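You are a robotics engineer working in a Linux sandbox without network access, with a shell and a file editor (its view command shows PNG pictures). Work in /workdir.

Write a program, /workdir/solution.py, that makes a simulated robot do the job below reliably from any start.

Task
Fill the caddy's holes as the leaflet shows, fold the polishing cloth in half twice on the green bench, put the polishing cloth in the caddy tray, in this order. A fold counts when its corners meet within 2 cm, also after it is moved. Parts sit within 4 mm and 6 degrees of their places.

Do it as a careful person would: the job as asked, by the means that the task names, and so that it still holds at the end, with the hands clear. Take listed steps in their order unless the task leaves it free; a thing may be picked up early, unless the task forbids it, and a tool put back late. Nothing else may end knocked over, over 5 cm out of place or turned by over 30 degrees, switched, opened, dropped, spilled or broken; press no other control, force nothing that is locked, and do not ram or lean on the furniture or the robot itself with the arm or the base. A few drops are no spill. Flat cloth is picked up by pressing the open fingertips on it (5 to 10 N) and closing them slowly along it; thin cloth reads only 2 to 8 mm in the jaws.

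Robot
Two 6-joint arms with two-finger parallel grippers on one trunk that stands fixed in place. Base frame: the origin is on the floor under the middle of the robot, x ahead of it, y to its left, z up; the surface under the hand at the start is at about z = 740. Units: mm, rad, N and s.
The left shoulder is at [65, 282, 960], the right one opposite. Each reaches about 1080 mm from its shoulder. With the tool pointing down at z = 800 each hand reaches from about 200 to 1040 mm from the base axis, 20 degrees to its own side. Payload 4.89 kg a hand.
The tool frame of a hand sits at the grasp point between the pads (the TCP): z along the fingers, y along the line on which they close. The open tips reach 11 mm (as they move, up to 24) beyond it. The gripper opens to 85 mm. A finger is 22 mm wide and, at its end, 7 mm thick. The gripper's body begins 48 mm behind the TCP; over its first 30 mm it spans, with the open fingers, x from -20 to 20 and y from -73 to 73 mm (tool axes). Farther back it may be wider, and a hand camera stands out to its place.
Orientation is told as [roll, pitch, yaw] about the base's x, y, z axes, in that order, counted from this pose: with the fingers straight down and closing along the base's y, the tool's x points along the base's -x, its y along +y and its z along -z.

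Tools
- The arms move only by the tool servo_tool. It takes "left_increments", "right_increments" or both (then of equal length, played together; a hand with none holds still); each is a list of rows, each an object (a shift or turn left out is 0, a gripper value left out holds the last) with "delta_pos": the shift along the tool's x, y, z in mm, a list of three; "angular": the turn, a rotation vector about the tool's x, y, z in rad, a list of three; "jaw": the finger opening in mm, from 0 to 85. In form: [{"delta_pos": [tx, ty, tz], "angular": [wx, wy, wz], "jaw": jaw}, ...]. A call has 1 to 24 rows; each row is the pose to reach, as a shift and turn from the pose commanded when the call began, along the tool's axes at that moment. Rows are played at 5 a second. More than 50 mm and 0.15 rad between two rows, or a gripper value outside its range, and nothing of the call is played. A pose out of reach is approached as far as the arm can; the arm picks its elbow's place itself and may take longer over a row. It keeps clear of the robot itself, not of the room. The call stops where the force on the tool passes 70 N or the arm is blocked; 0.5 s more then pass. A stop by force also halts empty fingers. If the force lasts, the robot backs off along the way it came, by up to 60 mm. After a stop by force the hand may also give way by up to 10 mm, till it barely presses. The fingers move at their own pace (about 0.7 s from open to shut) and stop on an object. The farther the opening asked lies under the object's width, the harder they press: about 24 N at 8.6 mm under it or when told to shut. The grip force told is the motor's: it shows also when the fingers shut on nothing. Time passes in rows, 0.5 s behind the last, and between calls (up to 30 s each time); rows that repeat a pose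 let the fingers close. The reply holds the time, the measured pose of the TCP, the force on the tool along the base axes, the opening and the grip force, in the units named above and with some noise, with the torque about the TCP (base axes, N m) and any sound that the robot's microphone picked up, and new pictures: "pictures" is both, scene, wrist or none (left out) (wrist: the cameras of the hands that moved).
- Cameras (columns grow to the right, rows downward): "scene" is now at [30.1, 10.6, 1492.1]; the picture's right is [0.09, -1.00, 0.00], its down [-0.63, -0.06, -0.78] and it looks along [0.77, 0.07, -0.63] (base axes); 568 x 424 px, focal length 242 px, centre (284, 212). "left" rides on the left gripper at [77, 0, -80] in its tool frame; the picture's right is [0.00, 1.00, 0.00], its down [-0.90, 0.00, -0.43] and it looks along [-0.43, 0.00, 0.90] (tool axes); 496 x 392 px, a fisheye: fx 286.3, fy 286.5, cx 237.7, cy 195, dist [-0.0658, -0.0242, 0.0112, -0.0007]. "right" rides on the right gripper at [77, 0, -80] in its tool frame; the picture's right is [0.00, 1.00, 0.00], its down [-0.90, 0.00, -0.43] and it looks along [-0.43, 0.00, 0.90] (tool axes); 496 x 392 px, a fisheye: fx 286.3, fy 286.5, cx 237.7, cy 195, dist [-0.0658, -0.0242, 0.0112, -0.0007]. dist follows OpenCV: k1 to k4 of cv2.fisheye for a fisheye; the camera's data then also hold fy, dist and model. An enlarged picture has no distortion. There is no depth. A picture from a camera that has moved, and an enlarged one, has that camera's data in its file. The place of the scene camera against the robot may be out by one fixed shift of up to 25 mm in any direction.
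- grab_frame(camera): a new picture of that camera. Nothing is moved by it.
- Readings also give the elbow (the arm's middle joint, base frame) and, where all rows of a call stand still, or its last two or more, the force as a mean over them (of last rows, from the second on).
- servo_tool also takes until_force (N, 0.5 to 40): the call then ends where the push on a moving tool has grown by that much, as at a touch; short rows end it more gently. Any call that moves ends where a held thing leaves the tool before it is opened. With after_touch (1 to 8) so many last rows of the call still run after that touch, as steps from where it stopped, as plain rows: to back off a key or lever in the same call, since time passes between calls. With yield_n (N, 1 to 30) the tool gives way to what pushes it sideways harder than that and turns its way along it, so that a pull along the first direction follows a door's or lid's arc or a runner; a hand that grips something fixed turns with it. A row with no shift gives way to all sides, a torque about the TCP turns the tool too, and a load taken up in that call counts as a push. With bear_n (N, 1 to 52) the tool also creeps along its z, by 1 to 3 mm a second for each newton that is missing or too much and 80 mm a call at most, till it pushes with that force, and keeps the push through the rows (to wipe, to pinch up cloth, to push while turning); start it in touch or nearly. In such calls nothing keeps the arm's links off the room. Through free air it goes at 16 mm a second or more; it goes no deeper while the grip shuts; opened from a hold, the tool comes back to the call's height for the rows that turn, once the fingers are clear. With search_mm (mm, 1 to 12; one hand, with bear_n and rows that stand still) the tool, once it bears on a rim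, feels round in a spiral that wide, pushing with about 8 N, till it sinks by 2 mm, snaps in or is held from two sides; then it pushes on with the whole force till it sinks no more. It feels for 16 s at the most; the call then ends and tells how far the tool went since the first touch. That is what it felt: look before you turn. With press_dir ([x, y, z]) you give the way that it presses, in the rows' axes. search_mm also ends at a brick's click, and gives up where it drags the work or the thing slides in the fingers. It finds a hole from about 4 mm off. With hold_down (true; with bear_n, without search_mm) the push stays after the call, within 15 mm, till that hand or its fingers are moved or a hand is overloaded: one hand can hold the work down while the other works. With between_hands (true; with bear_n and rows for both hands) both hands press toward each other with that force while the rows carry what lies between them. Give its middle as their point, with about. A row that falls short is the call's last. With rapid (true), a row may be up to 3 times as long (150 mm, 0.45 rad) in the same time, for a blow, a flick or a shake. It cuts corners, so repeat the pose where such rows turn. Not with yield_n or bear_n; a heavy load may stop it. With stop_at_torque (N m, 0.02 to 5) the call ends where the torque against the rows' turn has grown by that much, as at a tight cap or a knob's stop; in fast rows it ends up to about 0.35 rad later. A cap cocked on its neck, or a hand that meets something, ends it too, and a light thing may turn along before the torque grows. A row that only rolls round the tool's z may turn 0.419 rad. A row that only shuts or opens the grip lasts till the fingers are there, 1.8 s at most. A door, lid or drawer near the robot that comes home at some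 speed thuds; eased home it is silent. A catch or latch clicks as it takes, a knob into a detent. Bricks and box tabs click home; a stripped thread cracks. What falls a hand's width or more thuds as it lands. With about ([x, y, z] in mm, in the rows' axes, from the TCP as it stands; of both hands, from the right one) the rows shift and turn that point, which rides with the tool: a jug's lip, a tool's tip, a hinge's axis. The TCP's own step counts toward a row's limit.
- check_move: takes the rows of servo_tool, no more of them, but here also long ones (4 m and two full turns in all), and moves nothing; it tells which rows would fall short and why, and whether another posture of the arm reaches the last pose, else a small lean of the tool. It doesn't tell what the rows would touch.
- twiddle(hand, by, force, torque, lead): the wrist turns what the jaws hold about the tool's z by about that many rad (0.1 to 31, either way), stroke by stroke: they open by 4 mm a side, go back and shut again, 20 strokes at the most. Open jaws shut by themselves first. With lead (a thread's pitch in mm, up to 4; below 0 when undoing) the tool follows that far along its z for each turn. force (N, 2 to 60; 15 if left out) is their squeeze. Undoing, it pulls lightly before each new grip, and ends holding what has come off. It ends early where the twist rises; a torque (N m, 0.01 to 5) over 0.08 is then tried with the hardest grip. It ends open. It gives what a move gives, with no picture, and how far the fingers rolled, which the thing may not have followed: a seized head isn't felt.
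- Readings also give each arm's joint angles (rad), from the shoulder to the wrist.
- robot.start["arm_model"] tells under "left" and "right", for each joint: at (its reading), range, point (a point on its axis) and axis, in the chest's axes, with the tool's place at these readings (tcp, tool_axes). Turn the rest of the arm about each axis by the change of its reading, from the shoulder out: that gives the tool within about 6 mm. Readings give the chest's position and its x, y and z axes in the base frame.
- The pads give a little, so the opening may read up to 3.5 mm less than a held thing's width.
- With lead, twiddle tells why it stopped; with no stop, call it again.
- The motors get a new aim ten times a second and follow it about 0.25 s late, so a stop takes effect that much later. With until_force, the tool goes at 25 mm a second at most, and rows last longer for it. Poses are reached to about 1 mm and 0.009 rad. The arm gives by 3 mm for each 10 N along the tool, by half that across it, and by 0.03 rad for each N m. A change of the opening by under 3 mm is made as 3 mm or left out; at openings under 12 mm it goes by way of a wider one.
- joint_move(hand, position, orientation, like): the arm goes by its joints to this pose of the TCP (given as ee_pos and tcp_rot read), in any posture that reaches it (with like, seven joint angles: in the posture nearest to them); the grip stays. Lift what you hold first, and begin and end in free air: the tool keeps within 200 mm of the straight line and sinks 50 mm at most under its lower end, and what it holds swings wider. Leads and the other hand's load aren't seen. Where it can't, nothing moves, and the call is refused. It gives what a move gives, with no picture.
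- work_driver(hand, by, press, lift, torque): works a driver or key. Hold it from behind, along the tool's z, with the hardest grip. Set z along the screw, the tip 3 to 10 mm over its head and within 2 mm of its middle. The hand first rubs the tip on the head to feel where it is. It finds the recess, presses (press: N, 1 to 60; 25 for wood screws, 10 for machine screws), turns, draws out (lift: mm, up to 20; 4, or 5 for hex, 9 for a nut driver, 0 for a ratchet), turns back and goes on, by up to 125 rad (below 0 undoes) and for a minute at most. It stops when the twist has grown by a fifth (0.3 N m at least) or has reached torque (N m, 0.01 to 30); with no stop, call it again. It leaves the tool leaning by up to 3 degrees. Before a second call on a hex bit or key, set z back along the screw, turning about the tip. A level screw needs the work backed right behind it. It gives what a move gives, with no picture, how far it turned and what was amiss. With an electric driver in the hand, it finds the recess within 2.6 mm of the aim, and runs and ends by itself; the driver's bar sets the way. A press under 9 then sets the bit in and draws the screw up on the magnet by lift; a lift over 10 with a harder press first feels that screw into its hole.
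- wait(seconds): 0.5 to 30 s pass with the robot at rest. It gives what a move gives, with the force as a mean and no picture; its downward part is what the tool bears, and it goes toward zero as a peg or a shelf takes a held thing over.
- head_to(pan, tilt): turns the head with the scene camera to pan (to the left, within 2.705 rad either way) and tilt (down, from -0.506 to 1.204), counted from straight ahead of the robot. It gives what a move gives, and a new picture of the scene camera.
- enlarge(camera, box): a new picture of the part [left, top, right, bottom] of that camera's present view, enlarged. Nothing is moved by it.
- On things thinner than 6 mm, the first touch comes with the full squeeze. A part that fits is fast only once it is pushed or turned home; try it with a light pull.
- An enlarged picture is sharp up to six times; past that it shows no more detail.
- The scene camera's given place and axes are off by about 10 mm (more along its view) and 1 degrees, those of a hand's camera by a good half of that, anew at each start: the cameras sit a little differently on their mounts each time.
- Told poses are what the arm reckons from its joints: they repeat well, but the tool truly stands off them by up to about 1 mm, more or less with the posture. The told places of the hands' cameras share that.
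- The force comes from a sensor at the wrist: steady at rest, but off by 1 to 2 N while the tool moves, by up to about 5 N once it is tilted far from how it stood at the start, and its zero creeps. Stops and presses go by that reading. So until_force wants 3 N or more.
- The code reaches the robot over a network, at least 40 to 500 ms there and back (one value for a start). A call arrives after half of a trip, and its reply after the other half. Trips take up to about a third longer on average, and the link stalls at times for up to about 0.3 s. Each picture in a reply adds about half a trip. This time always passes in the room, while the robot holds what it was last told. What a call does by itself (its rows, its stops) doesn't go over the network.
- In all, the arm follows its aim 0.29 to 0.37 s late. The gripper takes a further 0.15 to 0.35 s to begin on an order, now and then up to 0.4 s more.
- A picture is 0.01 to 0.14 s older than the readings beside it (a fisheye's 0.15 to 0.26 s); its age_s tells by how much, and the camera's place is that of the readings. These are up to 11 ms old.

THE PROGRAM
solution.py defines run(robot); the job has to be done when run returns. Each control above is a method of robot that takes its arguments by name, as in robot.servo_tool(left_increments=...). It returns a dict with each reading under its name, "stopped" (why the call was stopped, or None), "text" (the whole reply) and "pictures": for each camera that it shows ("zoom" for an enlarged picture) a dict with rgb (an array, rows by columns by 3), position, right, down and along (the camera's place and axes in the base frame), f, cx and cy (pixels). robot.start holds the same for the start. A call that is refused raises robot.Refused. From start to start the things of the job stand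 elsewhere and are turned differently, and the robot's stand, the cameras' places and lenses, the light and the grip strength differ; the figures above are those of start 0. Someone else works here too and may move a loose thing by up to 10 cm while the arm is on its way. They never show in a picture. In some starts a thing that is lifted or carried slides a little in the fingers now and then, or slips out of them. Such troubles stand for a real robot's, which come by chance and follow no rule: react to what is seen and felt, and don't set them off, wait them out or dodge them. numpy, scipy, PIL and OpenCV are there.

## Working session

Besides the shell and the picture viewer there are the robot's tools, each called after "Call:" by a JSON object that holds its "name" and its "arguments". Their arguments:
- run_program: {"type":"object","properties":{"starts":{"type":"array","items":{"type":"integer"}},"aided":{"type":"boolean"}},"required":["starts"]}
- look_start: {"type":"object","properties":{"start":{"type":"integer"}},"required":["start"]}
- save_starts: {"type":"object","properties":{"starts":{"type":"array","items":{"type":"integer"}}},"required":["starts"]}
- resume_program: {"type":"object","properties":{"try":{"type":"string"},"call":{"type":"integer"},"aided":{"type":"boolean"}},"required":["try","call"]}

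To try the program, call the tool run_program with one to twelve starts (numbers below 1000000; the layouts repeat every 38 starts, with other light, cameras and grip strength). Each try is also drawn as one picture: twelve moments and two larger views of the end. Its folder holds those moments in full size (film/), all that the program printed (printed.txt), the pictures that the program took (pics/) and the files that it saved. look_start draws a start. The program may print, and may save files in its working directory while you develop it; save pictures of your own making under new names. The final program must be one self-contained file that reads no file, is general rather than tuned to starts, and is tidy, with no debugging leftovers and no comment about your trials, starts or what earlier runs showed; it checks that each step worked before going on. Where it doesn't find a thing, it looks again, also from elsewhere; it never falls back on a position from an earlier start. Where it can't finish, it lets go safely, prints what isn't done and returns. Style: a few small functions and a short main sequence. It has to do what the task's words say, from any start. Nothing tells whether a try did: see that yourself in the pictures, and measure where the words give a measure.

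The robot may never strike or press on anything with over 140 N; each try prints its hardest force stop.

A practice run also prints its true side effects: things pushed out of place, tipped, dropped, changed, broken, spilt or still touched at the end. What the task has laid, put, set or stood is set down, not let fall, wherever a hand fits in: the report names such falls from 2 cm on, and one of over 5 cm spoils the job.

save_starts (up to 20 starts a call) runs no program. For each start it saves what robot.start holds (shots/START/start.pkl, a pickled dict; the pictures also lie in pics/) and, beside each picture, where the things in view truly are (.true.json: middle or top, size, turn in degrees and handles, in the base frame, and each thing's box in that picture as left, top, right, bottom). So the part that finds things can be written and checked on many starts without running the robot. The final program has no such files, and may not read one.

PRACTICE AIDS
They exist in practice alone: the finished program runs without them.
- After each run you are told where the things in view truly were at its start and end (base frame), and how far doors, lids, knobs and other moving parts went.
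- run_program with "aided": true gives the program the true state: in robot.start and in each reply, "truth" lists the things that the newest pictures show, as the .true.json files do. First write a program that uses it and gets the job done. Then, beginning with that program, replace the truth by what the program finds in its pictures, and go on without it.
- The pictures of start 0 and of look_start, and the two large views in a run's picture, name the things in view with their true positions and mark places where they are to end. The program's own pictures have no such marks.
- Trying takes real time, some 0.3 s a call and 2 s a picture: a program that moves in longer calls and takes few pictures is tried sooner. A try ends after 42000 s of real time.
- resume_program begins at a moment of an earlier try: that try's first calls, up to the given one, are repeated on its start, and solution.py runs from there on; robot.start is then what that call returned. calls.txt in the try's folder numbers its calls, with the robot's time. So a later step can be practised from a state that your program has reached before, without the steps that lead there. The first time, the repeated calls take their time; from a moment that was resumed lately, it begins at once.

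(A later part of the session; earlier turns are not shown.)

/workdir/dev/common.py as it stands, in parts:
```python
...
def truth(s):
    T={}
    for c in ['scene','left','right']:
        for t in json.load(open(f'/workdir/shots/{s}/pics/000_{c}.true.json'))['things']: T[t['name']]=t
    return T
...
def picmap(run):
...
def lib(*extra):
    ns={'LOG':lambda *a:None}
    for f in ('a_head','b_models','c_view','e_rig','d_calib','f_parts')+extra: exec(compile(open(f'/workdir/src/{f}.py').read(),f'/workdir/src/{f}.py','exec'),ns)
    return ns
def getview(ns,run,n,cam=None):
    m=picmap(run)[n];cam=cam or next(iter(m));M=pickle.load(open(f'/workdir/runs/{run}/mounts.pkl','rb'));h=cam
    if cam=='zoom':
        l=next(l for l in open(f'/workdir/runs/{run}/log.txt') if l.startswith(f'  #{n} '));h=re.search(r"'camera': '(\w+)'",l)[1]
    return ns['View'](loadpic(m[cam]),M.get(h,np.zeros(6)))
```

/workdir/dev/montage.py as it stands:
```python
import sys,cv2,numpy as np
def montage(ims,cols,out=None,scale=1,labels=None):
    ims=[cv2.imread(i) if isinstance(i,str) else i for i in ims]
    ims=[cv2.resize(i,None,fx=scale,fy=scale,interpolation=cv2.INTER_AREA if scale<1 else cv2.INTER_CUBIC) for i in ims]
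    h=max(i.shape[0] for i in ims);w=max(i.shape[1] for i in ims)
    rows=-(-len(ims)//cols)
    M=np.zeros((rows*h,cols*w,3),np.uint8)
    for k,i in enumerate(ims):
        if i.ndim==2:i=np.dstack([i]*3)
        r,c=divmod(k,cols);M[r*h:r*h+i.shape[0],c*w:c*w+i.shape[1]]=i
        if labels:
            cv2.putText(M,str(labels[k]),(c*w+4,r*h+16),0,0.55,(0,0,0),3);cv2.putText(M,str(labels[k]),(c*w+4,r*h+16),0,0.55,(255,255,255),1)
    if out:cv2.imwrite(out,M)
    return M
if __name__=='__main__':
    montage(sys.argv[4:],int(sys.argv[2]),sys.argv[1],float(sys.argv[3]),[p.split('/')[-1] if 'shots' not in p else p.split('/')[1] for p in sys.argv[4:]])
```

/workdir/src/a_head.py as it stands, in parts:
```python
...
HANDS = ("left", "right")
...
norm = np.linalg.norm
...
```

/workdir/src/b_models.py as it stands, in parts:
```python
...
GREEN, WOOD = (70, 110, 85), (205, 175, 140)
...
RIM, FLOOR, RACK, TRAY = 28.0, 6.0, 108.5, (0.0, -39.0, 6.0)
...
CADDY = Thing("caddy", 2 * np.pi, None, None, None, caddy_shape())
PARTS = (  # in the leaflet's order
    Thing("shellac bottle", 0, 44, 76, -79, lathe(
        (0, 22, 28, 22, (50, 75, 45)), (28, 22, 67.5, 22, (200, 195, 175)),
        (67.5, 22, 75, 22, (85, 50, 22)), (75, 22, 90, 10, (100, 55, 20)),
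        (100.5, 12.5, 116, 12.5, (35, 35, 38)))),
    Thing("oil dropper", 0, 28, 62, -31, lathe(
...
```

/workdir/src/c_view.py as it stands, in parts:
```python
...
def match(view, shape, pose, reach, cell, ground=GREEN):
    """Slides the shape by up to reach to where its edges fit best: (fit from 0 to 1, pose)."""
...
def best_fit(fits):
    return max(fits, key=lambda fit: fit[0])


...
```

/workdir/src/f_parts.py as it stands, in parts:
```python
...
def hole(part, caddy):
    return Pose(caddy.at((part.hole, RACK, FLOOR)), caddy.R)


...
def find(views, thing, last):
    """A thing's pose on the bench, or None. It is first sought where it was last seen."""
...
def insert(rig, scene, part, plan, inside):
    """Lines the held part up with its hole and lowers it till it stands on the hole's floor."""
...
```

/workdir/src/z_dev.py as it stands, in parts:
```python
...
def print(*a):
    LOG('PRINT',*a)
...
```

```bash
cd /workdir; cat src/x_base.py src/x1.py src/y_main.py src/z_dev.py; cat zl.sh last.sh; cat dev/common.py dev/show.py
```

```text
def tips(jaw):
    return 24 - 13 * (jaw / 85) ** 3
SC={}
def zoom(rig,P,half=250):
    if 'c' not in SC: SC['c']=View(rig.call('grab_frame',camera='scene')['pictures']['scene'])
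    c=SC['c'];P=np.array(P,float);u,v=c.pixels(P);r=half*c.picture['f']/((P-c.eye)@c.axes[2])
    rig.call('enlarge',camera='scene',box=[int(max(0,u-r*1.33)),int(max(0,v-r)),int(min(568,u+r*1.33)),int(min(424,v+r))])
def own():
    return np.array(TRUTH['polishing cloth']['own_corners'])
def xpinch(rig,spots,opening=30,bear=7):
    poses={h:tool(xyz(p,BENCH+tips(opening)+4),yaw) for h,(p,yaw) in spots.items()}
    approach(rig,{h:p.shifted(60*UP) for h,p in poses.items()},opening)
    rig.move({h:[p] for h,p in poses.items()},15)
    rig.jaws(poses,[opening]*3+list(np.arange(opening-4,0,-4))+[0,0],bear_n=bear)
def go(rig,step=30,**r):
    rig.move({h:[Pose(np.array(p,float),rig.pose(h).R) if not isinstance(p,Pose) else p for p in l] for h,l in r.items()},step)
def drop(rig,hs,opening=40):
    rig.jaws(hs,[10,20,30,opening]);rig.rise(hs,150)
def near_yaw(a):
    return (a+np.pi/2)%np.pi-np.pi/2
def leaned(hand,pose):
    az=arm_plane(hand,pose)[0];ax=turn(az)[:,1]
    for a in np.arange(0,1.0,0.03):
        q=Pose(pose.p,turn(-a,ax)@pose.R)
        if reaches(hand,q): return q
    LOG('UNREACHABLE',hand,pose.p);return q
def go2(rig,step=30,**r):
    rig.move({h:[leaned(h,tool(p[:3],np.radians(p[3]))) for p in l] for h,l in r.items()},step)
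def inward(C,k):
    return unit((unit(C[(k+1)%4]-C[k])+unit(C[k-1]-C[k]))*(1,1,0))
def trial(rig,h,p,yaw,opening,bear=7,step=4,pics=(),lift=35,pitch=0):
    LOG('== TRIAL',opening,bear,step)
    pose=tool(xyz(p,BENCH+tips(opening)+3),yaw,pitch)
    rig.move({h:[pose.shifted(35*UP)]},jaw=opening)
    rig.move({h:[pose]},15)
    rig.jaws([h],[opening]*3,bear_n=bear)
    w=opening
    for stop in list(pics)+[0]:
        rig.jaws([h],list(np.arange(w-step,stop+2.9,-step))+[stop,stop],bear_n=bear,pictures='wrist');w=stop
    rig.rise([h],lift);rig.view(h)
    return TRUTH['polishing cloth']['top_z']>BENCH+lift-3
def xpinch(rig,spots,opening=50,bear=7,step=5):
    poses={h:tool(xyz(s[0],BENCH+tips(opening)+4),*s[1:]) for h,s in spots.items()}
    approach(rig,{h:p.shifted(50*UP) for h,p in poses.items()},opening)
    rig.move({h:[p] for h,p in poses.items()},15)
    rig.jaws(poses,[opening]*2,bear_n=bear)
    rig.jaws(poses,list(np.arange(opening-step,2.9,-step))+[0,0],bear_n=bear)
def xpinch(rig,spots,opening=50,bear=7,step=5):
    poses={h:tool(xyz(s[0],BENCH+tips(opening)+2),*s[1:]) for h,s in spots.items()}
    approach(rig,{h:p.shifted(50*UP) for h,p in poses.items()},opening)
    rig.move({h:[p] for h,p in poses.items()},15)
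    for _ in range(5):
        w=max(rig.width(h) for h in poses)
        rows=[{}]*5+[{'jaw':float(j)} for j in list(np.arange(w-step,2.9,-step))+[0,0]]
        if not rig.rows({h:rows for h in poses},bear_n=bear)['stopped']: break
def hz(rig,h,P,half):
    c=rig.view(h);P=np.array(P,float);u,v=c.pixels(P);r=half*c.picture['f']/norm(P-c.eye)
    rig.call('enlarge',camera=h,box=[int(max(0,u-r*1.27)),int(max(0,v-r)),int(min(496,u+r*1.27)),int(min(392,v+r))])
def out(p,yaw,tilt):
    return Pose(np.array(p,float),turn(-np.radians(tilt),(0,1,0))@tool(p,np.radians(yaw)).R)
def top(rig,c=(760,200),h='left'):
    o='right' if h=='left' else 'left'
    rig.move({h:[tool((c[0]+50,c[1],1150),0,0.19)],o:[parked(o)]},jaw=85)
    v=rig.view(h);cen=xyz(c,BENCH+2)
    m=tidy(colours(v.plan(cen,350,1.0))[1],3)
    cs=max(cv2.findContours(m,cv2.RETR_EXTERNAL,cv2.CHAIN_APPROX_NONE)[0],key=cv2.contourArea)
    LOG('area',cv2.contourArea(cs)/90000)
    return cs[:,0,::-1]-350+cen[:2]
def taut(rig,limit=1.0):
    f0=None
    for _ in range(30):
        a,b=rig.pose('left'),rig.pose('right');u=unit(a.p-b.p)
        rig.move({'left':[a.shifted(3*u)]*3,'right':[b.shifted(-3*u)]*3})
        f=(np.array(rig.now['right_wrist_force'])-rig.now['left_wrist_force'])@u/2
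        f0=f if f0 is None else f0
        if f-f0>limit: break
    d=norm(rig.pose('left').p-rig.pose('right').p);LOG('taut',d);return d
def shake(rig,v,ks,hands=HANDS):
    rig.rows({h:[{'delta_pos':(k*np.array(v,float)@rig.pose(h).R).tolist()} for k in ks] for h in hands},rapid=True)
def top(rig,c=(760,200),h='left',park=True):
    o='right' if h=='left' else 'left'
    rig.move({h:[leaned(h,tool((c[0],c[1],1130),0,0.1))]},jaw=85) if not park else rig.move({h:[leaned(h,tool((c[0],c[1],1130),0,0.1))],o:[parked(o)]},jaw=85)
    v=rig.view(h);cen=xyz(c,BENCH+2)
    m=tidy(colours(v.plan(cen,350,1.0))[1],3)
    cs=max(cv2.findContours(m,cv2.RETR_EXTERNAL,cv2.CHAIN_APPROX_NONE)[0],key=cv2.contourArea)
    LOG('area',cv2.contourArea(cs)/90000)
    return cs[:,0,::-1]-350+cen[:2]
def tr(f,*a,**k):
    try: return f(*a,**k)
    except Trouble as t: LOG('TROUBLE',t)
def tipped(p,yaw,pitch,jaw=0):
    "pose with the middle of the fingertips over p and their lowest edge at p's height"
    t=tool(p,yaw,pitch)
    return t.shifted(-tips(jaw)*t.R[:,2]+11*abs(np.sin(pitch))*UP)
def xpinch(rig,spots,opening=50,bear=7,step=5):
    poses={h:tipped(xyz(s[0],BENCH+3),s[1],s[2] if len(s)>2 else 0,opening) for h,s in spots.items()}
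    approach(rig,{h:p.shifted(50*UP) for h,p in poses.items()},opening)
    rig.move({h:[p] for h,p in poses.items()},15)
    for _ in range(5):
        w=max(rig.width(h) for h in poses)
        rows=[{}]*5+[{'jaw':float(j)} for j in list(np.arange(w-step,2.9,-step))+[0,0]]
        if not rig.rows({h:rows for h in poses},bear_n=bear)['stopped']: break
def pair(o,a,d,pts,spread=45,lean=0):
    a=np.radians(a);R=turn(a)
    return {h:[leaned(h,tipped(xyz(o,BENCH)+R@(s_,s*d/2,z),a-s*np.radians(spread),-np.radians(lean))) for s_,z in pts] for h,s in SIDE.items()}
def pinch1(rig,h,p,yaw,opening=50,bear=7,step=5,pitch=0):
    pose=tipped(xyz(p,BENCH+4),np.radians(yaw),pitch,opening)
    rig.move({h:[pose.shifted(150*UP),pose.shifted(40*UP)]},jaw=opening)
    rig.move({h:[pose]},15)
    for _ in range(5):
        rows=[{}]*5+[{'jaw':float(j)} for j in list(np.arange(rig.width(h)-step,2.9,-step))+[0]]
        if not rig.rows({h:rows},bear_n=bear)['stopped']: break
def pair(o,a,d,pts,spread=(45,45),lean=(0,0)):
    a=np.radians(a);R=turn(a)
    return {h:[leaned(h,tipped(xyz(o,BENCH)+R@(s_,s*d/2,z),a-s*np.radians(spread[k]),-np.radians(lean[k]))) for s_,z in pts] for k,(h,s) in enumerate(SIDE.items())}
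def run(robot):
    rig=Rig(robot);rig.call('wait',seconds=0.5)
    k=dict(spread=(45,75),lean=(0,23));d=98
    o=(537,100);L=255
    rig.move(pair(o,0,d,[(-45,L+30),(-45,L-70),(100,L-80),(200,L-150),(270,50)],**k),25)
    zoom(rig,[690,100,770],170)
    C=own();m=(C[0]+C[1])/2;o=(m[0]+8,m[1]-8-d/2)
    rig.move(pair(o,0,d,[(0.75*L,0.35*L),(L/2,L/2-10),(L/4+5,L/4+15)],**k),15)
    zoom(rig,[690,100,770],170)
    C=own();m=(C[0]+C[1])/2;o=(m[0]+8,m[1]-8-d/2)
    rig.move(pair(o,0,d,[(0,8)],**k),15)
    rig.jaws(HANDS,[15,30,50]);rig.rise(HANDS,120)
    zoom(rig,[650,100,745],120)
    C=own();m=C.mean(0)
    rig.move({'left':[parked('left')]})
    pinch1(rig,'right',m+(12,-12,0),-45,75)
    rig.move({'right':[tool(m+(60,-60,150),-0.78),tool((680,0,990),-0.78)]},25)
    zoom(rig,[680,0,880],140)
def run(robot):
    rig, known = Rig(robot), {}
    calibrate(rig)
    fill_caddy(rig, known)


import time as _time, pickle as _pickle, builtins as _b, traceback as _tb
np.set_printoptions(precision=1,suppress=True,linewidth=200)
_log=open('log.txt','w')
def LOG(*a):
    _b.print(*[round(float(x),2) if isinstance(x,(float,np.floating)) else x for x in a],file=_log,flush=True)
def print(*a):
    LOG('PRINT',*a)
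TRUTH={}
class _Spy:
    def __init__(s,robot):
        s._r=robot;s.start=robot.start;s.Refused=robot.Refused;s.n=0;s.t0=_time.time();s.last={}
        s.see(robot.start)
    def see(s,r):
        for t in r.get('truth') or []:
            TRUTH[t['name']]=t
            if 'centre' not in t: continue
            if 'own_corners' in t:
                d=(np.array(t['own_corners']).astype(int).tolist(),t['lies_open'],t['top_z'])
            else: d=(t['centre'],t.get('yaw'),t.get('tilt'))
            if s.last.get(t['name'])!=d: LOG('      TRUE',t['name'],*d)
            s.last[t['name']]=d
    def __getattr__(s,name):
        def f(**k):
            try: r=getattr(s._r,name)(**k)
            except s.Refused as e:
                LOG('REFUSED',name,e);raise
            s.n+=1
            hs=[h for h in HANDS if h+'_increments' in k]
            o={a:b for a,b in k.items() if 'increments' not in a and a!='press_dir'}
            extra=[l for l in r['text'].split('\n') if not l.startswith(('left_','right_','chest','head','time_s','left joints','right joints','truth')) and 'has an f' not in l]
            LOG(f"  #{s.n} {name[:5]} t={r.get('time_s')}/{_time.time()-s.t0:.0f}",*[f"{h[0].upper()}{len(k[h+'_increments'])} {r[h+'_ee_pos']} {np.degrees(r[h+'_tcp_rot']).round().astype(int)} F{r[h+'_wrist_force']} w{r[h+'_grip_width']} g{r[h+'_gripper_force']:.0f}".replace(', ',' ') for h in hs],o or '',*[e.replace('the force on the tool changed by as much as was asked','touch').replace("; the commanded pose now lies on the row's line, as far along as the tool got",'')[:230] for e in extra])
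            s.see(r)
            return r
        return f
_run=run
def run(robot):
    spy=_Spy(robot)
    try: _run(spy)
    except Exception: LOG('CRASH',_tb.format_exc());_b.print('CRASH',_tb.format_exc()[-300:])
    _b.print('real',round(_time.time()-spy.t0))
_fit_mounts=fit_mounts
def fit_mounts(shots):
    r=_fit_mounts(shots);LOG('mounts',r);_pickle.dump(r[0],open('mounts.pkl','wb'));return r
#!/bin/bash
# latest run: log and zoom pictures only.  zl.sh cols scale width
cd /workdir; R=$(ls runs | sort -n | tail -1); echo $R; grep -v -e 'TRUE [^p]' -e 'TRUE polishing caddy' -e enlar -e grab_ runs/$R/log.txt | sed 's/      TRUE polishing cloth/   T/' | cut -c1-${3:-170} | uniq
python3 - <<F
import sys;sys.path.insert(0,'/workdir/dev')
from common import *
m=picmap('$R');f=[(n,v['zoom']) for n,v in m.items() if 'zoom' in v]
montage([p for n,p in f],${1:-3},'/workdir/view/a.png',${2:-0.8},[str(n) for n,p in f])
F
date
#!/bin/bash
cd /workdir; R=$(ls runs | sort -n | tail -1); echo $R; grep -v -e 'TRUE [^p]' -e 'TRUE polishing caddy' -e enlar runs/$R/log.txt | cut -c1-${3:-220}; python3 dev/show.py ${1:-4} ${2:-0.8} $R:2-999
import json,pickle,sys,glob,os
import numpy as np,cv2
sys.path.insert(0,'/workdir/dev')
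from montage import montage
np.set_printoptions(precision=2,suppress=True,linewidth=200)
def truth(s):
    T={}
    for c in ['scene','left','right']:
        for t in json.load(open(f'/workdir/shots/{s}/pics/000_{c}.true.json'))['things']: T[t['name']]=t
    return T
def start(s): return pickle.load(open(f'/workdir/shots/{s}/start.pkl','rb'))
def loadpic(p):
    p=p.rsplit('.',1)[0]
    d=json.load(open(p+'.json'))
    d={k:(np.array(v) if isinstance(v,list) else v) for k,v in d.items()}
    d['rgb']=cv2.imread(p+'.png')[...,::-1].copy()
    return d
def project(pic,P):
    d=np.asarray(P,float)-pic['position']
    x,y,z=d@pic['right'],d@pic['down'],d@pic['along']
    if pic.get('model')=='fisheye':
        r=np.hypot(x,y)+1e-9;t=np.arctan2(r,z);k=pic['dist']
        s=t*(1+k[0]*t**2+k[1]*t**4+k[2]*t**6+k[3]*t**8)/r
    else: s=1/np.maximum(z,1e-6)
    return np.stack([pic['cx']+pic['f']*x*s,pic['cy']+pic.get('fy',pic['f'])*y*s],-1)
def ortho(pic,c,half,z,res=1):
    g=np.arange(half,-half,-res)
    X,Y=np.meshgrid(c[0]+g,c[1]+g,indexing='ij')
    uv=project(pic,np.stack([X,Y,np.full_like(X,z)],-1)).astype(np.float32)
    return cv2.remap(pic['rgb'],uv[...,0],uv[...,1],cv2.INTER_CUBIC)
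import re
def picmap(run):
    "call number -> {camera: path}"
    run=run if run.startswith('/') else '/workdir/runs/'+run
    calls=[int(re.match(r'\s*#(\d+)',l)[1]) for l in open(run+'/log.txt') if l.startswith('  #') and ("'pictures'" in l or re.match(r'\s*#\d+ (enlar|grab_|head_)',l))]
    G={}
    for f in sorted(glob.glob(run+'/pics/*.png'),key=lambda f:int(os.path.basename(f).split('_')[0])):
        n,c=os.path.basename(f)[:-4].split('_',1)
        G.setdefault(int(n),{})[c]=f
    return dict(zip(calls,list(G.values())[-len(calls):]))
def lib(*extra):
    ns={'LOG':lambda *a:None}
    for f in ('a_head','b_models','c_view','e_rig','d_calib','f_parts')+extra: exec(compile(open(f'/workdir/src/{f}.py').read(),f'/workdir/src/{f}.py','exec'),ns)
    return ns
def getview(ns,run,n,cam=None):
    m=picmap(run)[n];cam=cam or next(iter(m));M=pickle.load(open(f'/workdir/runs/{run}/mounts.pkl','rb'));h=cam
    if cam=='zoom':
        l=next(l for l in open(f'/workdir/runs/{run}/log.txt') if l.startswith(f'  #{n} '));h=re.search(r"'camera': '(\w+)'",l)[1]
    return ns['View'](loadpic(m[cam]),M.get(h,np.zeros(6)))
# show.py cols scale run:n,n,... run:a-b
from common import *
ims=[];lab=[]
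for a in sys.argv[3:]:
    run,ns=a.split(':');m=picmap(run)
    for t in ns.split(','):
        lo,hi=(t.split('-')*2)[:2]
        for n in m:
            if int(lo)<=n<=int(hi):
                for c,f in m[n].items(): ims.append(f);lab.append(f"{run.split('start')[1]}#{n}{c[0]}")
montage(ims,int(sys.argv[1]),'/workdir/view/a.png',float(sys.argv[2]),lab)
```

```bash
cd /workdir; python3 - <<'F'
import sys;sys.path.insert(0,'dev')
from common import *
T=truth(1)
for k,v in T.items(): print(k,json.dumps(v)[:900])
F
ls runs; ls runs/028_start1; cat runs/028_start1/printed.txt | head -30; tail -12 runs/028_start1/log.txt | cut -c1-250
```

```text
polishing caddy {"name": "polishing caddy", "centre": [732.0, -385.0, 754.0], "size": [220.0, 303.0, 28.0], "yaw": -54.0, "tilt": 0, "foot_top_z": [740.0, 768.0], "box": [45, 60, 255, 293]}
shellac bottle {"name": "shellac bottle", "centre": [827.0, -121.0, 798.0], "size": [44.0, 44.0, 116.0], "yaw": 151.0, "tilt": 0, "foot_top_z": [740.0, 856.0], "box": [291, 231, 333, 297]}
oil dropper {"name": "oil dropper", "centre": [768.0, 4.0, 791.0], "size": [28.0, 28.0, 102.0], "yaw": 133.0, "tilt": 0, "foot_top_z": [740.0, 842.0], "box": [369, 202, 407, 246]}
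beeswax jar {"name": "beeswax jar", "centre": [903.0, 161.0, 767.0], "size": [56.0, 56.0, 54.0], "yaw": -93.0, "tilt": 0, "foot_top_z": [740.0, 794.0], "box": [407, 250, 442, 291]}
cork block {"name": "cork block", "centre": [791.0, 176.0, 762.0], "size": [36.0, 70.0, 45.0], "yaw": 156.0, "tilt": 0, "foot_top_z": [740.0, 785.0], "box": [427, 204, 463, 244]}
polishing cloth {"name": "polishing cloth", "centre": [660.0, 210.0, 758.0], "corners": [[606.0, 122.0, 741.0], [643.0, 100.0, 743.0], [729.0, 257.0, 745.0], [668.0, 313.0, 746.0]], "top_z": 808.0, "own_corners": [[662.0, 303.0, 741.0], [723.0, 209.0, 743.0], [606.0, 122.0, 741.0], [660.0, 145.0, 785.0]], "lies_open": 0.19, "box": [431, 122, 495, 192]}
green bench {"name": "green bench", "top": [878.0, -20.0, 740.0], "size": [1180.0, 682.0], "yaw": -90.0}
caddy tray {"name": "caddy tray", "top": [700.0, -408.0, 746.0], "size": [202.0, 207.0], "yaw": -54.0}
002_start1
004_start0
005_start0
006_start1
006_start15
006_start27
006_start7
007_start1
007_start15
007_start27
007_start31
007_start36
007_start7
008_start0
008_start1
008_start12
008_start23
008_start31
008_start9
009_start1
010_start1
011_start1
012_start1
013_start1
014_start1
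015_start1
016_start1
017_start1
018_start1
019_start1
020_start1
021_start1
022_start1
023_start1
024_start1
025_start1
026_start1
027_start1
028_start1
calls.txt
film
film.png
log.txt
pics
printed.txt
solution.py
real 152
      TRUE polishing cloth [[684, 213, 749], [653, 187, 741], [674, 200, 741], [674, 195, 755]] 0.23 779.0
  #10 enlar t=None/89 {'camera': 'scene', 'box': [228, 199, 298, 251]}
  #11 servo t=554.0/91 L10 [539.5 520.8 1119.4] [0 0 0] F[-0.7 0.0 -0.4] w49.9 g0 
  #12 servo t=559.0/95 R21 [683.2 186.5 799.1] [  0   0 -45] F[0.6 -0.2 -1.1] w75.2 g0 
  #13 servo t=560.5/98 R3 [683.1 187.4 758.6] [  0   1 -45] F[0.2 0.3 0.2] w75.2 g0 
      TRUE polishing cloth [[684, 212, 747], [654, 188, 741], [670, 199, 741], [674, 199, 752]] 0.23 772.0
  #14 servo t=566.1/131 R20 [684.1 187.7 766.5] [  0   0 -45] F[1.3 1.1 6.2] w4.5 g31 {'bear_n': 7}
      TRUE polishing cloth [[677, 197, 753], [668, 201, 746], [670, 202, 757], [674, 197, 761]] 0.18 780.0
  #15 servo t=569.6/151 R13 [679.7 -0.0 985.2] [  0   0 -45] F[0.1 -0.3 0.0] w4.5 g31 
      TRUE polishing cloth [[673, 9, 972], [664, 14, 964], [666, 14, 976], [670, 9, 980]] 0.12 996.0
  #16 enlar t=None/152 {'camera': 'scene', 'box': [240, 165, 330, 232]}
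      TRUE shellac bottle [775.0, -258.0, 804.0] 142.0 0
```

View /workdir/start0/pics/000_scene.png

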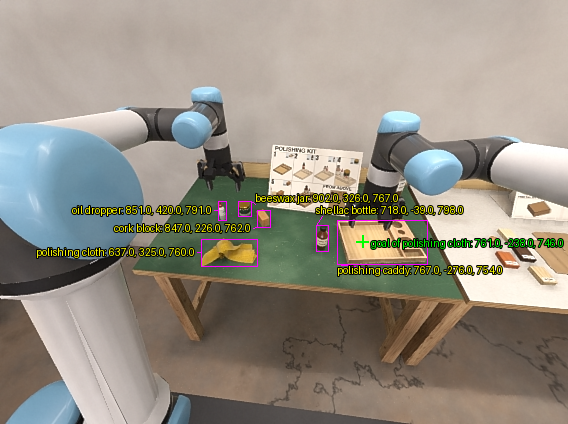

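```bash
cd /workdir; cat > dev/layouts.py <<'F'
import sys;sys.path.insert(0,'/workdir/dev')
from common import *
S=0.2;ims=[]
for s in range(38):
    T=truth(s);im=np.full((150,270,3),255,np.uint8)
    px=lambda p:(int((700-p[1])*S),int((1200-p[0])*S))
    b=T['green bench'];c=b['top'];hx,hy=b['size'][1]/2,b['size'][0]/2
    cv2.rectangle(im,px((c[0]-hx,c[1]-hy)),px((c[0]+hx,c[1]+hy)),(150,200,150),-1)
    def box(t,cen,col):
        a=np.radians(t['yaw']);R=np.array([[np.cos(a),-np.sin(a)],[np.sin(a),np.cos(a)]])
        P=[np.array(cen[:2])+R@(i*t['size'][0]/2,j*t['size'][1]/2) for i,j in((-1,-1),(1,-1),(1,1),(-1,1))]
        cv2.fillPoly(im,[np.array([px(p) for p in P])],col)
    box(T['polishing caddy'],T['polishing caddy']['centre'],(40,80,140));box(T['caddy tray'],T['caddy tray']['top'],(140,180,220))
    if 'polishing cloth' in T: cv2.fillPoly(im,[np.array([px(p) for p in T['polishing cloth']['corners']])],(0,220,240))
    for y in(420,-420): cv2.circle(im,px((60,y)),int(925*S),(255,0,0) if y>0 else (0,0,255),1)
    cv2.putText(im,str(s),(3,14),0,0.5,(0,0,0));ims.append(im)
ims+=[ims[0]*0]*2
cv2.imwrite('/workdir/view/a.png',np.vstack([np.hstack(ims[i:i+5]) for i in range(0,40,5)]))
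F
python3 dev/layouts.py
```

```text
Traceback (most recent call last):
  File "/workdir/dev/layouts.py", line 7, in <module>
    b=T['green bench'];c=b['top'];hx,hy=b['size'][1]/2,b['size'][0]/2
      ~^^^^^^^^^^^^^^^
KeyError: 'green bench'
```

View /workdir/view/a.png

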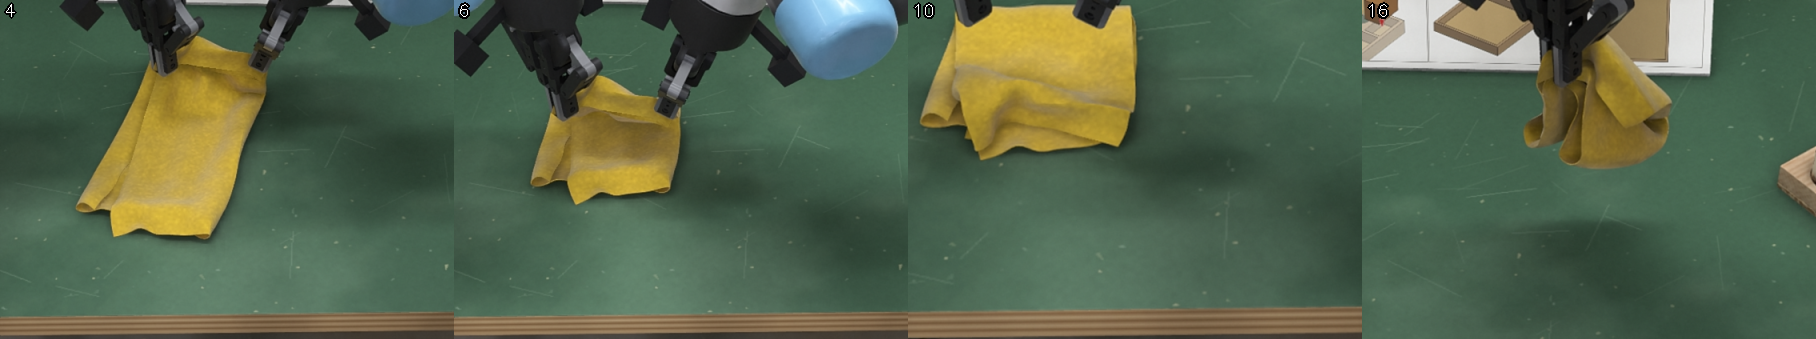

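```bash
cd /workdir; python3 - <<'F'
import sys;sys.path.insert(0,'dev')
from common import *
for s in range(38):
    T=truth(s)
    m=[k for k in ('green bench','caddy tray','polishing caddy','polishing cloth') if k not in T]
    if m: print(s,m,list(T))
F
sed -i "s/b=T\['green bench'\];/b=T.get('green bench',{'top':[0,0],'size':[0,0]});/" dev/layouts.py; python3 dev/layouts.py
```

```text
9 ['green bench'] ['polishing caddy', 'shellac bottle', 'oil dropper', 'beeswax jar', 'cork block', 'polishing cloth', 'caddy tray']
34 ['green bench'] ['polishing caddy', 'shellac bottle', 'oil dropper', 'beeswax jar', 'cork block', 'polishing cloth', 'caddy tray']
```

View /workdir/view/a.png

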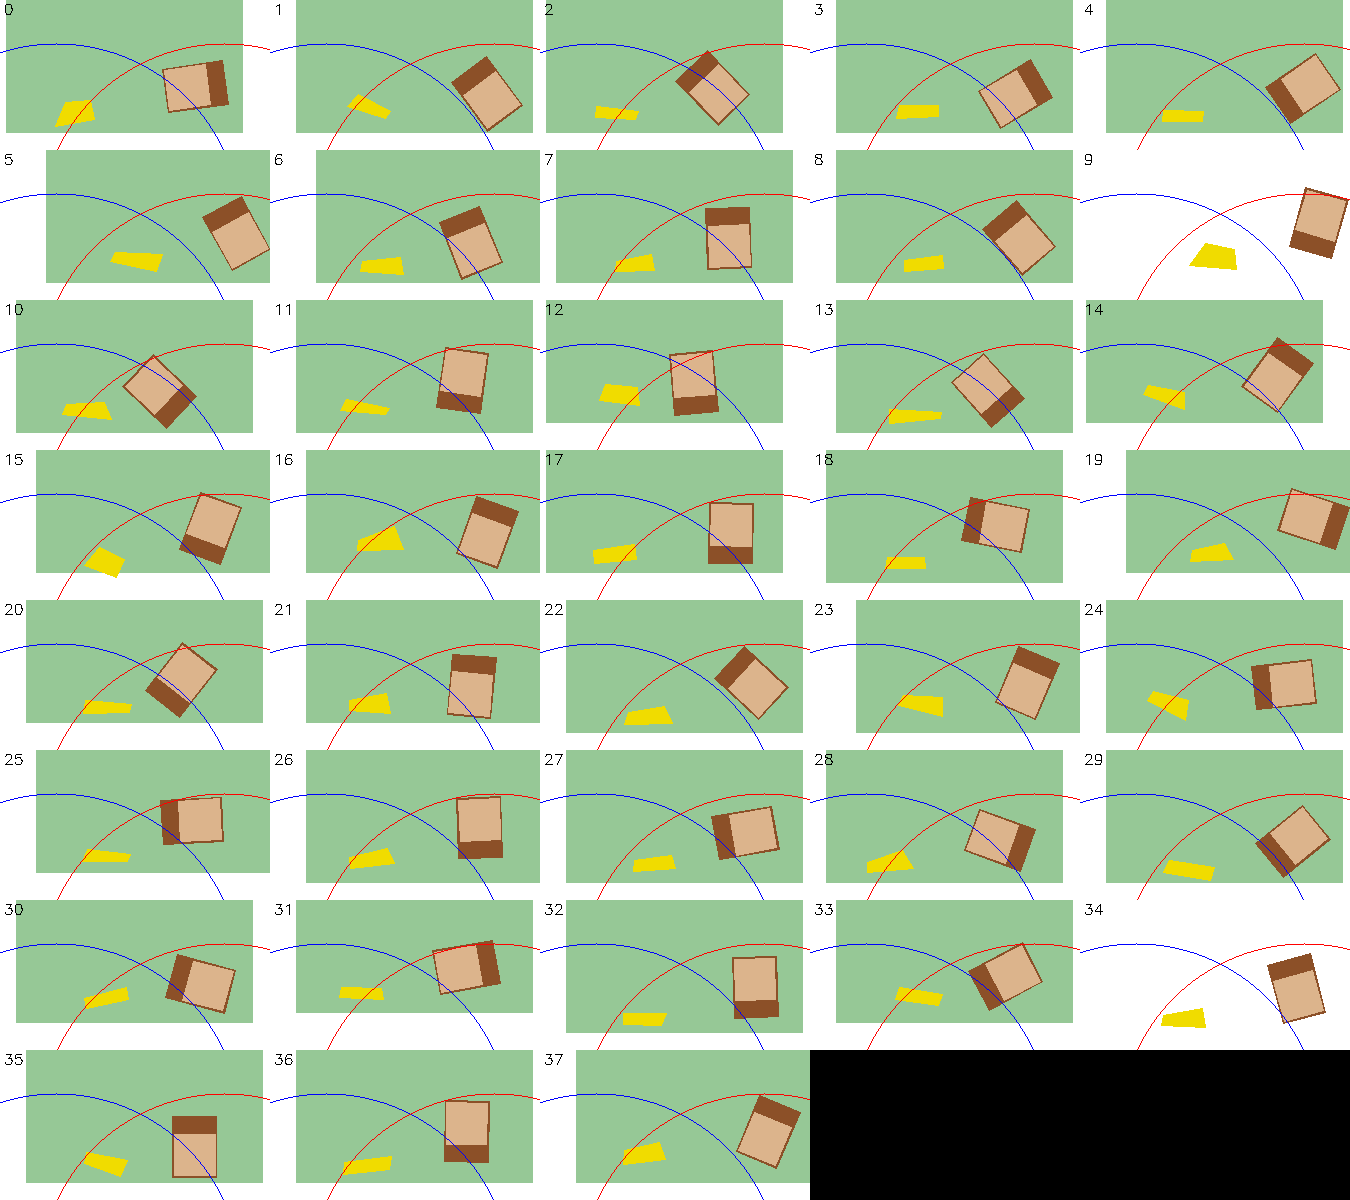

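```bash
cd /workdir; cat > dev/seat.py <<'F'
import sys;sys.path.insert(0,'/workdir/dev')
from common import *
ns=lib();globals().update({k:v for k,v in ns.items() if not k.startswith('__')})
for s in (0,1,9,12,23,31):
    run=f'008_start{s}';m=picmap(run)
    both=[n for n in m if len(m[n])==2][5:]
    cad=None
    for n in (both[0],both[len(both)//2],both[-1]):
        views=[getview(ns,run,n,c) for c in HANDS]
        cad=find(views,CADDY,cad)
        if cad is None: print(s,n,'no caddy');continue
        o=[]
        for part in PARTS:
            place=hole(part,cad)
            clip=[(np.maximum(p,(-99,-99,RIM-FLOOR)),c) for p,c in part.shape]
            for sh in (part.shape,clip):
                fit,pose=best_fit(match(v,sh,place,12,1.5,g) for v in views for g in (WOOD,GREEN))
                o.append(f'{fit:.2f}/{norm(pose.p-place.p):4.1f}')
            o.append('|')
        print(s,n,*o)
F
python3 dev/seat.py; grep -n -e PRINT -e plan runs/008_start9/log.txt | cut -c1-200 | head -20
```

```text
0 12 0.16/15.1 0.15/ 5.4 | 0.20/17.4 0.15/17.3 | 0.23/ 5.5 0.25/ 1.3 | 0.59/12.1 0.57/13.6 |
0 145 0.57/ 4.2 0.63/ 2.9 | 0.79/ 0.3 0.85/ 0.5 | 0.68/ 0.8 0.80/ 3.0 | 0.75/ 7.4 0.77/ 3.9 |
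0 244 0.56/ 3.8 0.64/ 1.4 | 0.77/ 0.3 0.83/ 0.5 | 0.68/ 0.7 0.79/ 1.0 | 0.72/ 3.9 0.76/ 0.4 |
1 12 0.21/14.0 0.25/13.7 | 0.17/18.4 0.22/13.3 | 0.26/10.4 0.23/ 7.4 | 0.27/ 3.8 0.42/ 4.0 |
1 60 0.69/ 1.6 0.78/ 1.0 | 0.70/ 0.4 0.76/ 0.4 | 0.18/19.1 0.23/13.2 | 0.26/ 3.5 0.43/ 3.9 |
1 109 0.70/ 1.0 0.81/ 0.5 | 0.69/ 0.5 0.75/ 0.3 | 0.65/ 1.4 0.77/ 1.9 | 0.60/ 2.0 0.73/ 2.0 |
9 12 0.14/18.4 0.10/19.1 | 0.17/11.8 0.17/10.4 | 0.19/12.3 0.21/ 2.9 | 0.33/14.5 0.39/17.5 |
9 163 0.51/ 2.8 0.61/ 1.7 | 0.70/ 1.6 0.79/ 1.5 | 0.71/ 1.1 0.81/ 0.3 | 0.35/15.3 0.39/16.6 |
9 284 0.51/ 2.9 0.61/ 1.8 | 0.68/ 1.6 0.77/ 1.5 | 0.70/ 1.0 0.80/ 0.3 | 0.34/13.7 0.38/15.4 |
12 12 0.33/ 7.8 0.39/ 7.1 | 0.21/15.6 0.22/12.5 | 0.20/11.6 0.24/10.8 | 0.37/13.5 0.34/10.3 |
12 46 0.71/ 1.0 0.78/ 1.0 | 0.68/ 1.0 0.72/ 1.1 | 0.22/11.7 0.25/11.6 | 0.37/13.5 0.35/10.4 |
12 80 0.71/ 0.8 0.78/ 0.8 | 0.61/ 0.7 0.72/ 1.1 | 0.72/ 1.5 0.80/ 2.7 | 0.66/ 3.1 0.82/ 0.3 |
23 12 0.15/11.0 0.17/10.8 | 0.18/18.6 0.20/19.1 | 0.18/ 1.8 0.22/ 0.8 | 0.31/ 5.3 0.31/ 3.3 |
23 71 0.61/ 3.2 0.66/ 1.9 | 0.65/ 2.0 0.75/ 0.6 | 0.17/ 1.6 0.21/ 0.7 | 0.30/ 5.6 0.31/ 3.1 |
23 120 0.60/ 3.5 0.66/ 0.8 | 0.65/ 2.2 0.74/ 1.9 | 0.71/ 0.2 0.89/ 0.6 | 0.57/ 2.7 0.77/ 1.0 |
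31 12 0.14/19.1 0.11/18.7 | 0.18/15.5 0.20/15.6 | 0.21/ 6.3 0.25/ 1.7 | 0.53/10.9 0.38/13.6 |
31 92 0.54/ 2.5 0.66/ 2.4 | 0.72/ 0.9 0.76/ 1.0 | 0.76/ 1.2 0.89/ 2.2 | 0.50/11.0 0.37/13.6 |
31 124 0.46/ 3.3 0.55/ 1.7 | 0.67/ 2.4 0.82/ 2.0 | 0.85/ 0.8 0.92/ 1.2 | 0.66/ 2.5 0.84/ 0.4 |
21:plan shellac bottle True 0.04 right 0.0 [ 897.  -123.7  740. ] [ 708.4 -540.   746. ]
50:plan oil dropper True 3.25 right 0.0 [ 800.8 -267.7  740. ] [ 721.7 -493.2  746. ]
77:plan beeswax jar True 11.54 right 5.0 [861.5 125.  740. ] [ 736.7 -440.5  746. ]
110:plan cork block False 8.42 right 7.5 [970.3  -8.8 740. ] [800.   0. 740.]
116:PRINT Trying again: the cork block is not where it was
123:plan cork block False 8.43 right 7.5 [970.3  -9.  740. ] [800.   0. 740.]
129:PRINT Trying again: the cork block is not where it was
136:plan cork block False 8.41 right 7.5 [970.3  -9.  740. ] [800.   0. 740.]
142:PRINT Trying again: the cork block is not where it was
149:plan cork block False 8.42 right 7.5 [970.1  -8.9 740. ] [800.   0. 740.]
155:PRINT Trying again: the cork block is not where it was
162:plan cork block False 8.42 right 7.5 [970.5  -9.  740. ] [800.   0. 740.]
168:PRINT Trying again: the cork block is not where it was
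175:plan cork block False 8.42 right 7.5 [970.5  -9.  740. ] [800.   0. 740.]
181:PRINT Trying again: the cork block is not where it was
188:plan cork block False 8.42 right 7.5 [970.1  -8.8 740. ] [800.   0. 740.]
194:PRINT Trying again: the cork block is not where it was
201:plan cork block False 8.41 right 7.5 [970.2  -9.  740. ] [800.   0. 740.]
207:PRINT Trying again: the cork block is not where it was
214:plan cork block False 8.41 right 7.5 [970.4  -9.1 740. ] [800.   0. 740.]
```

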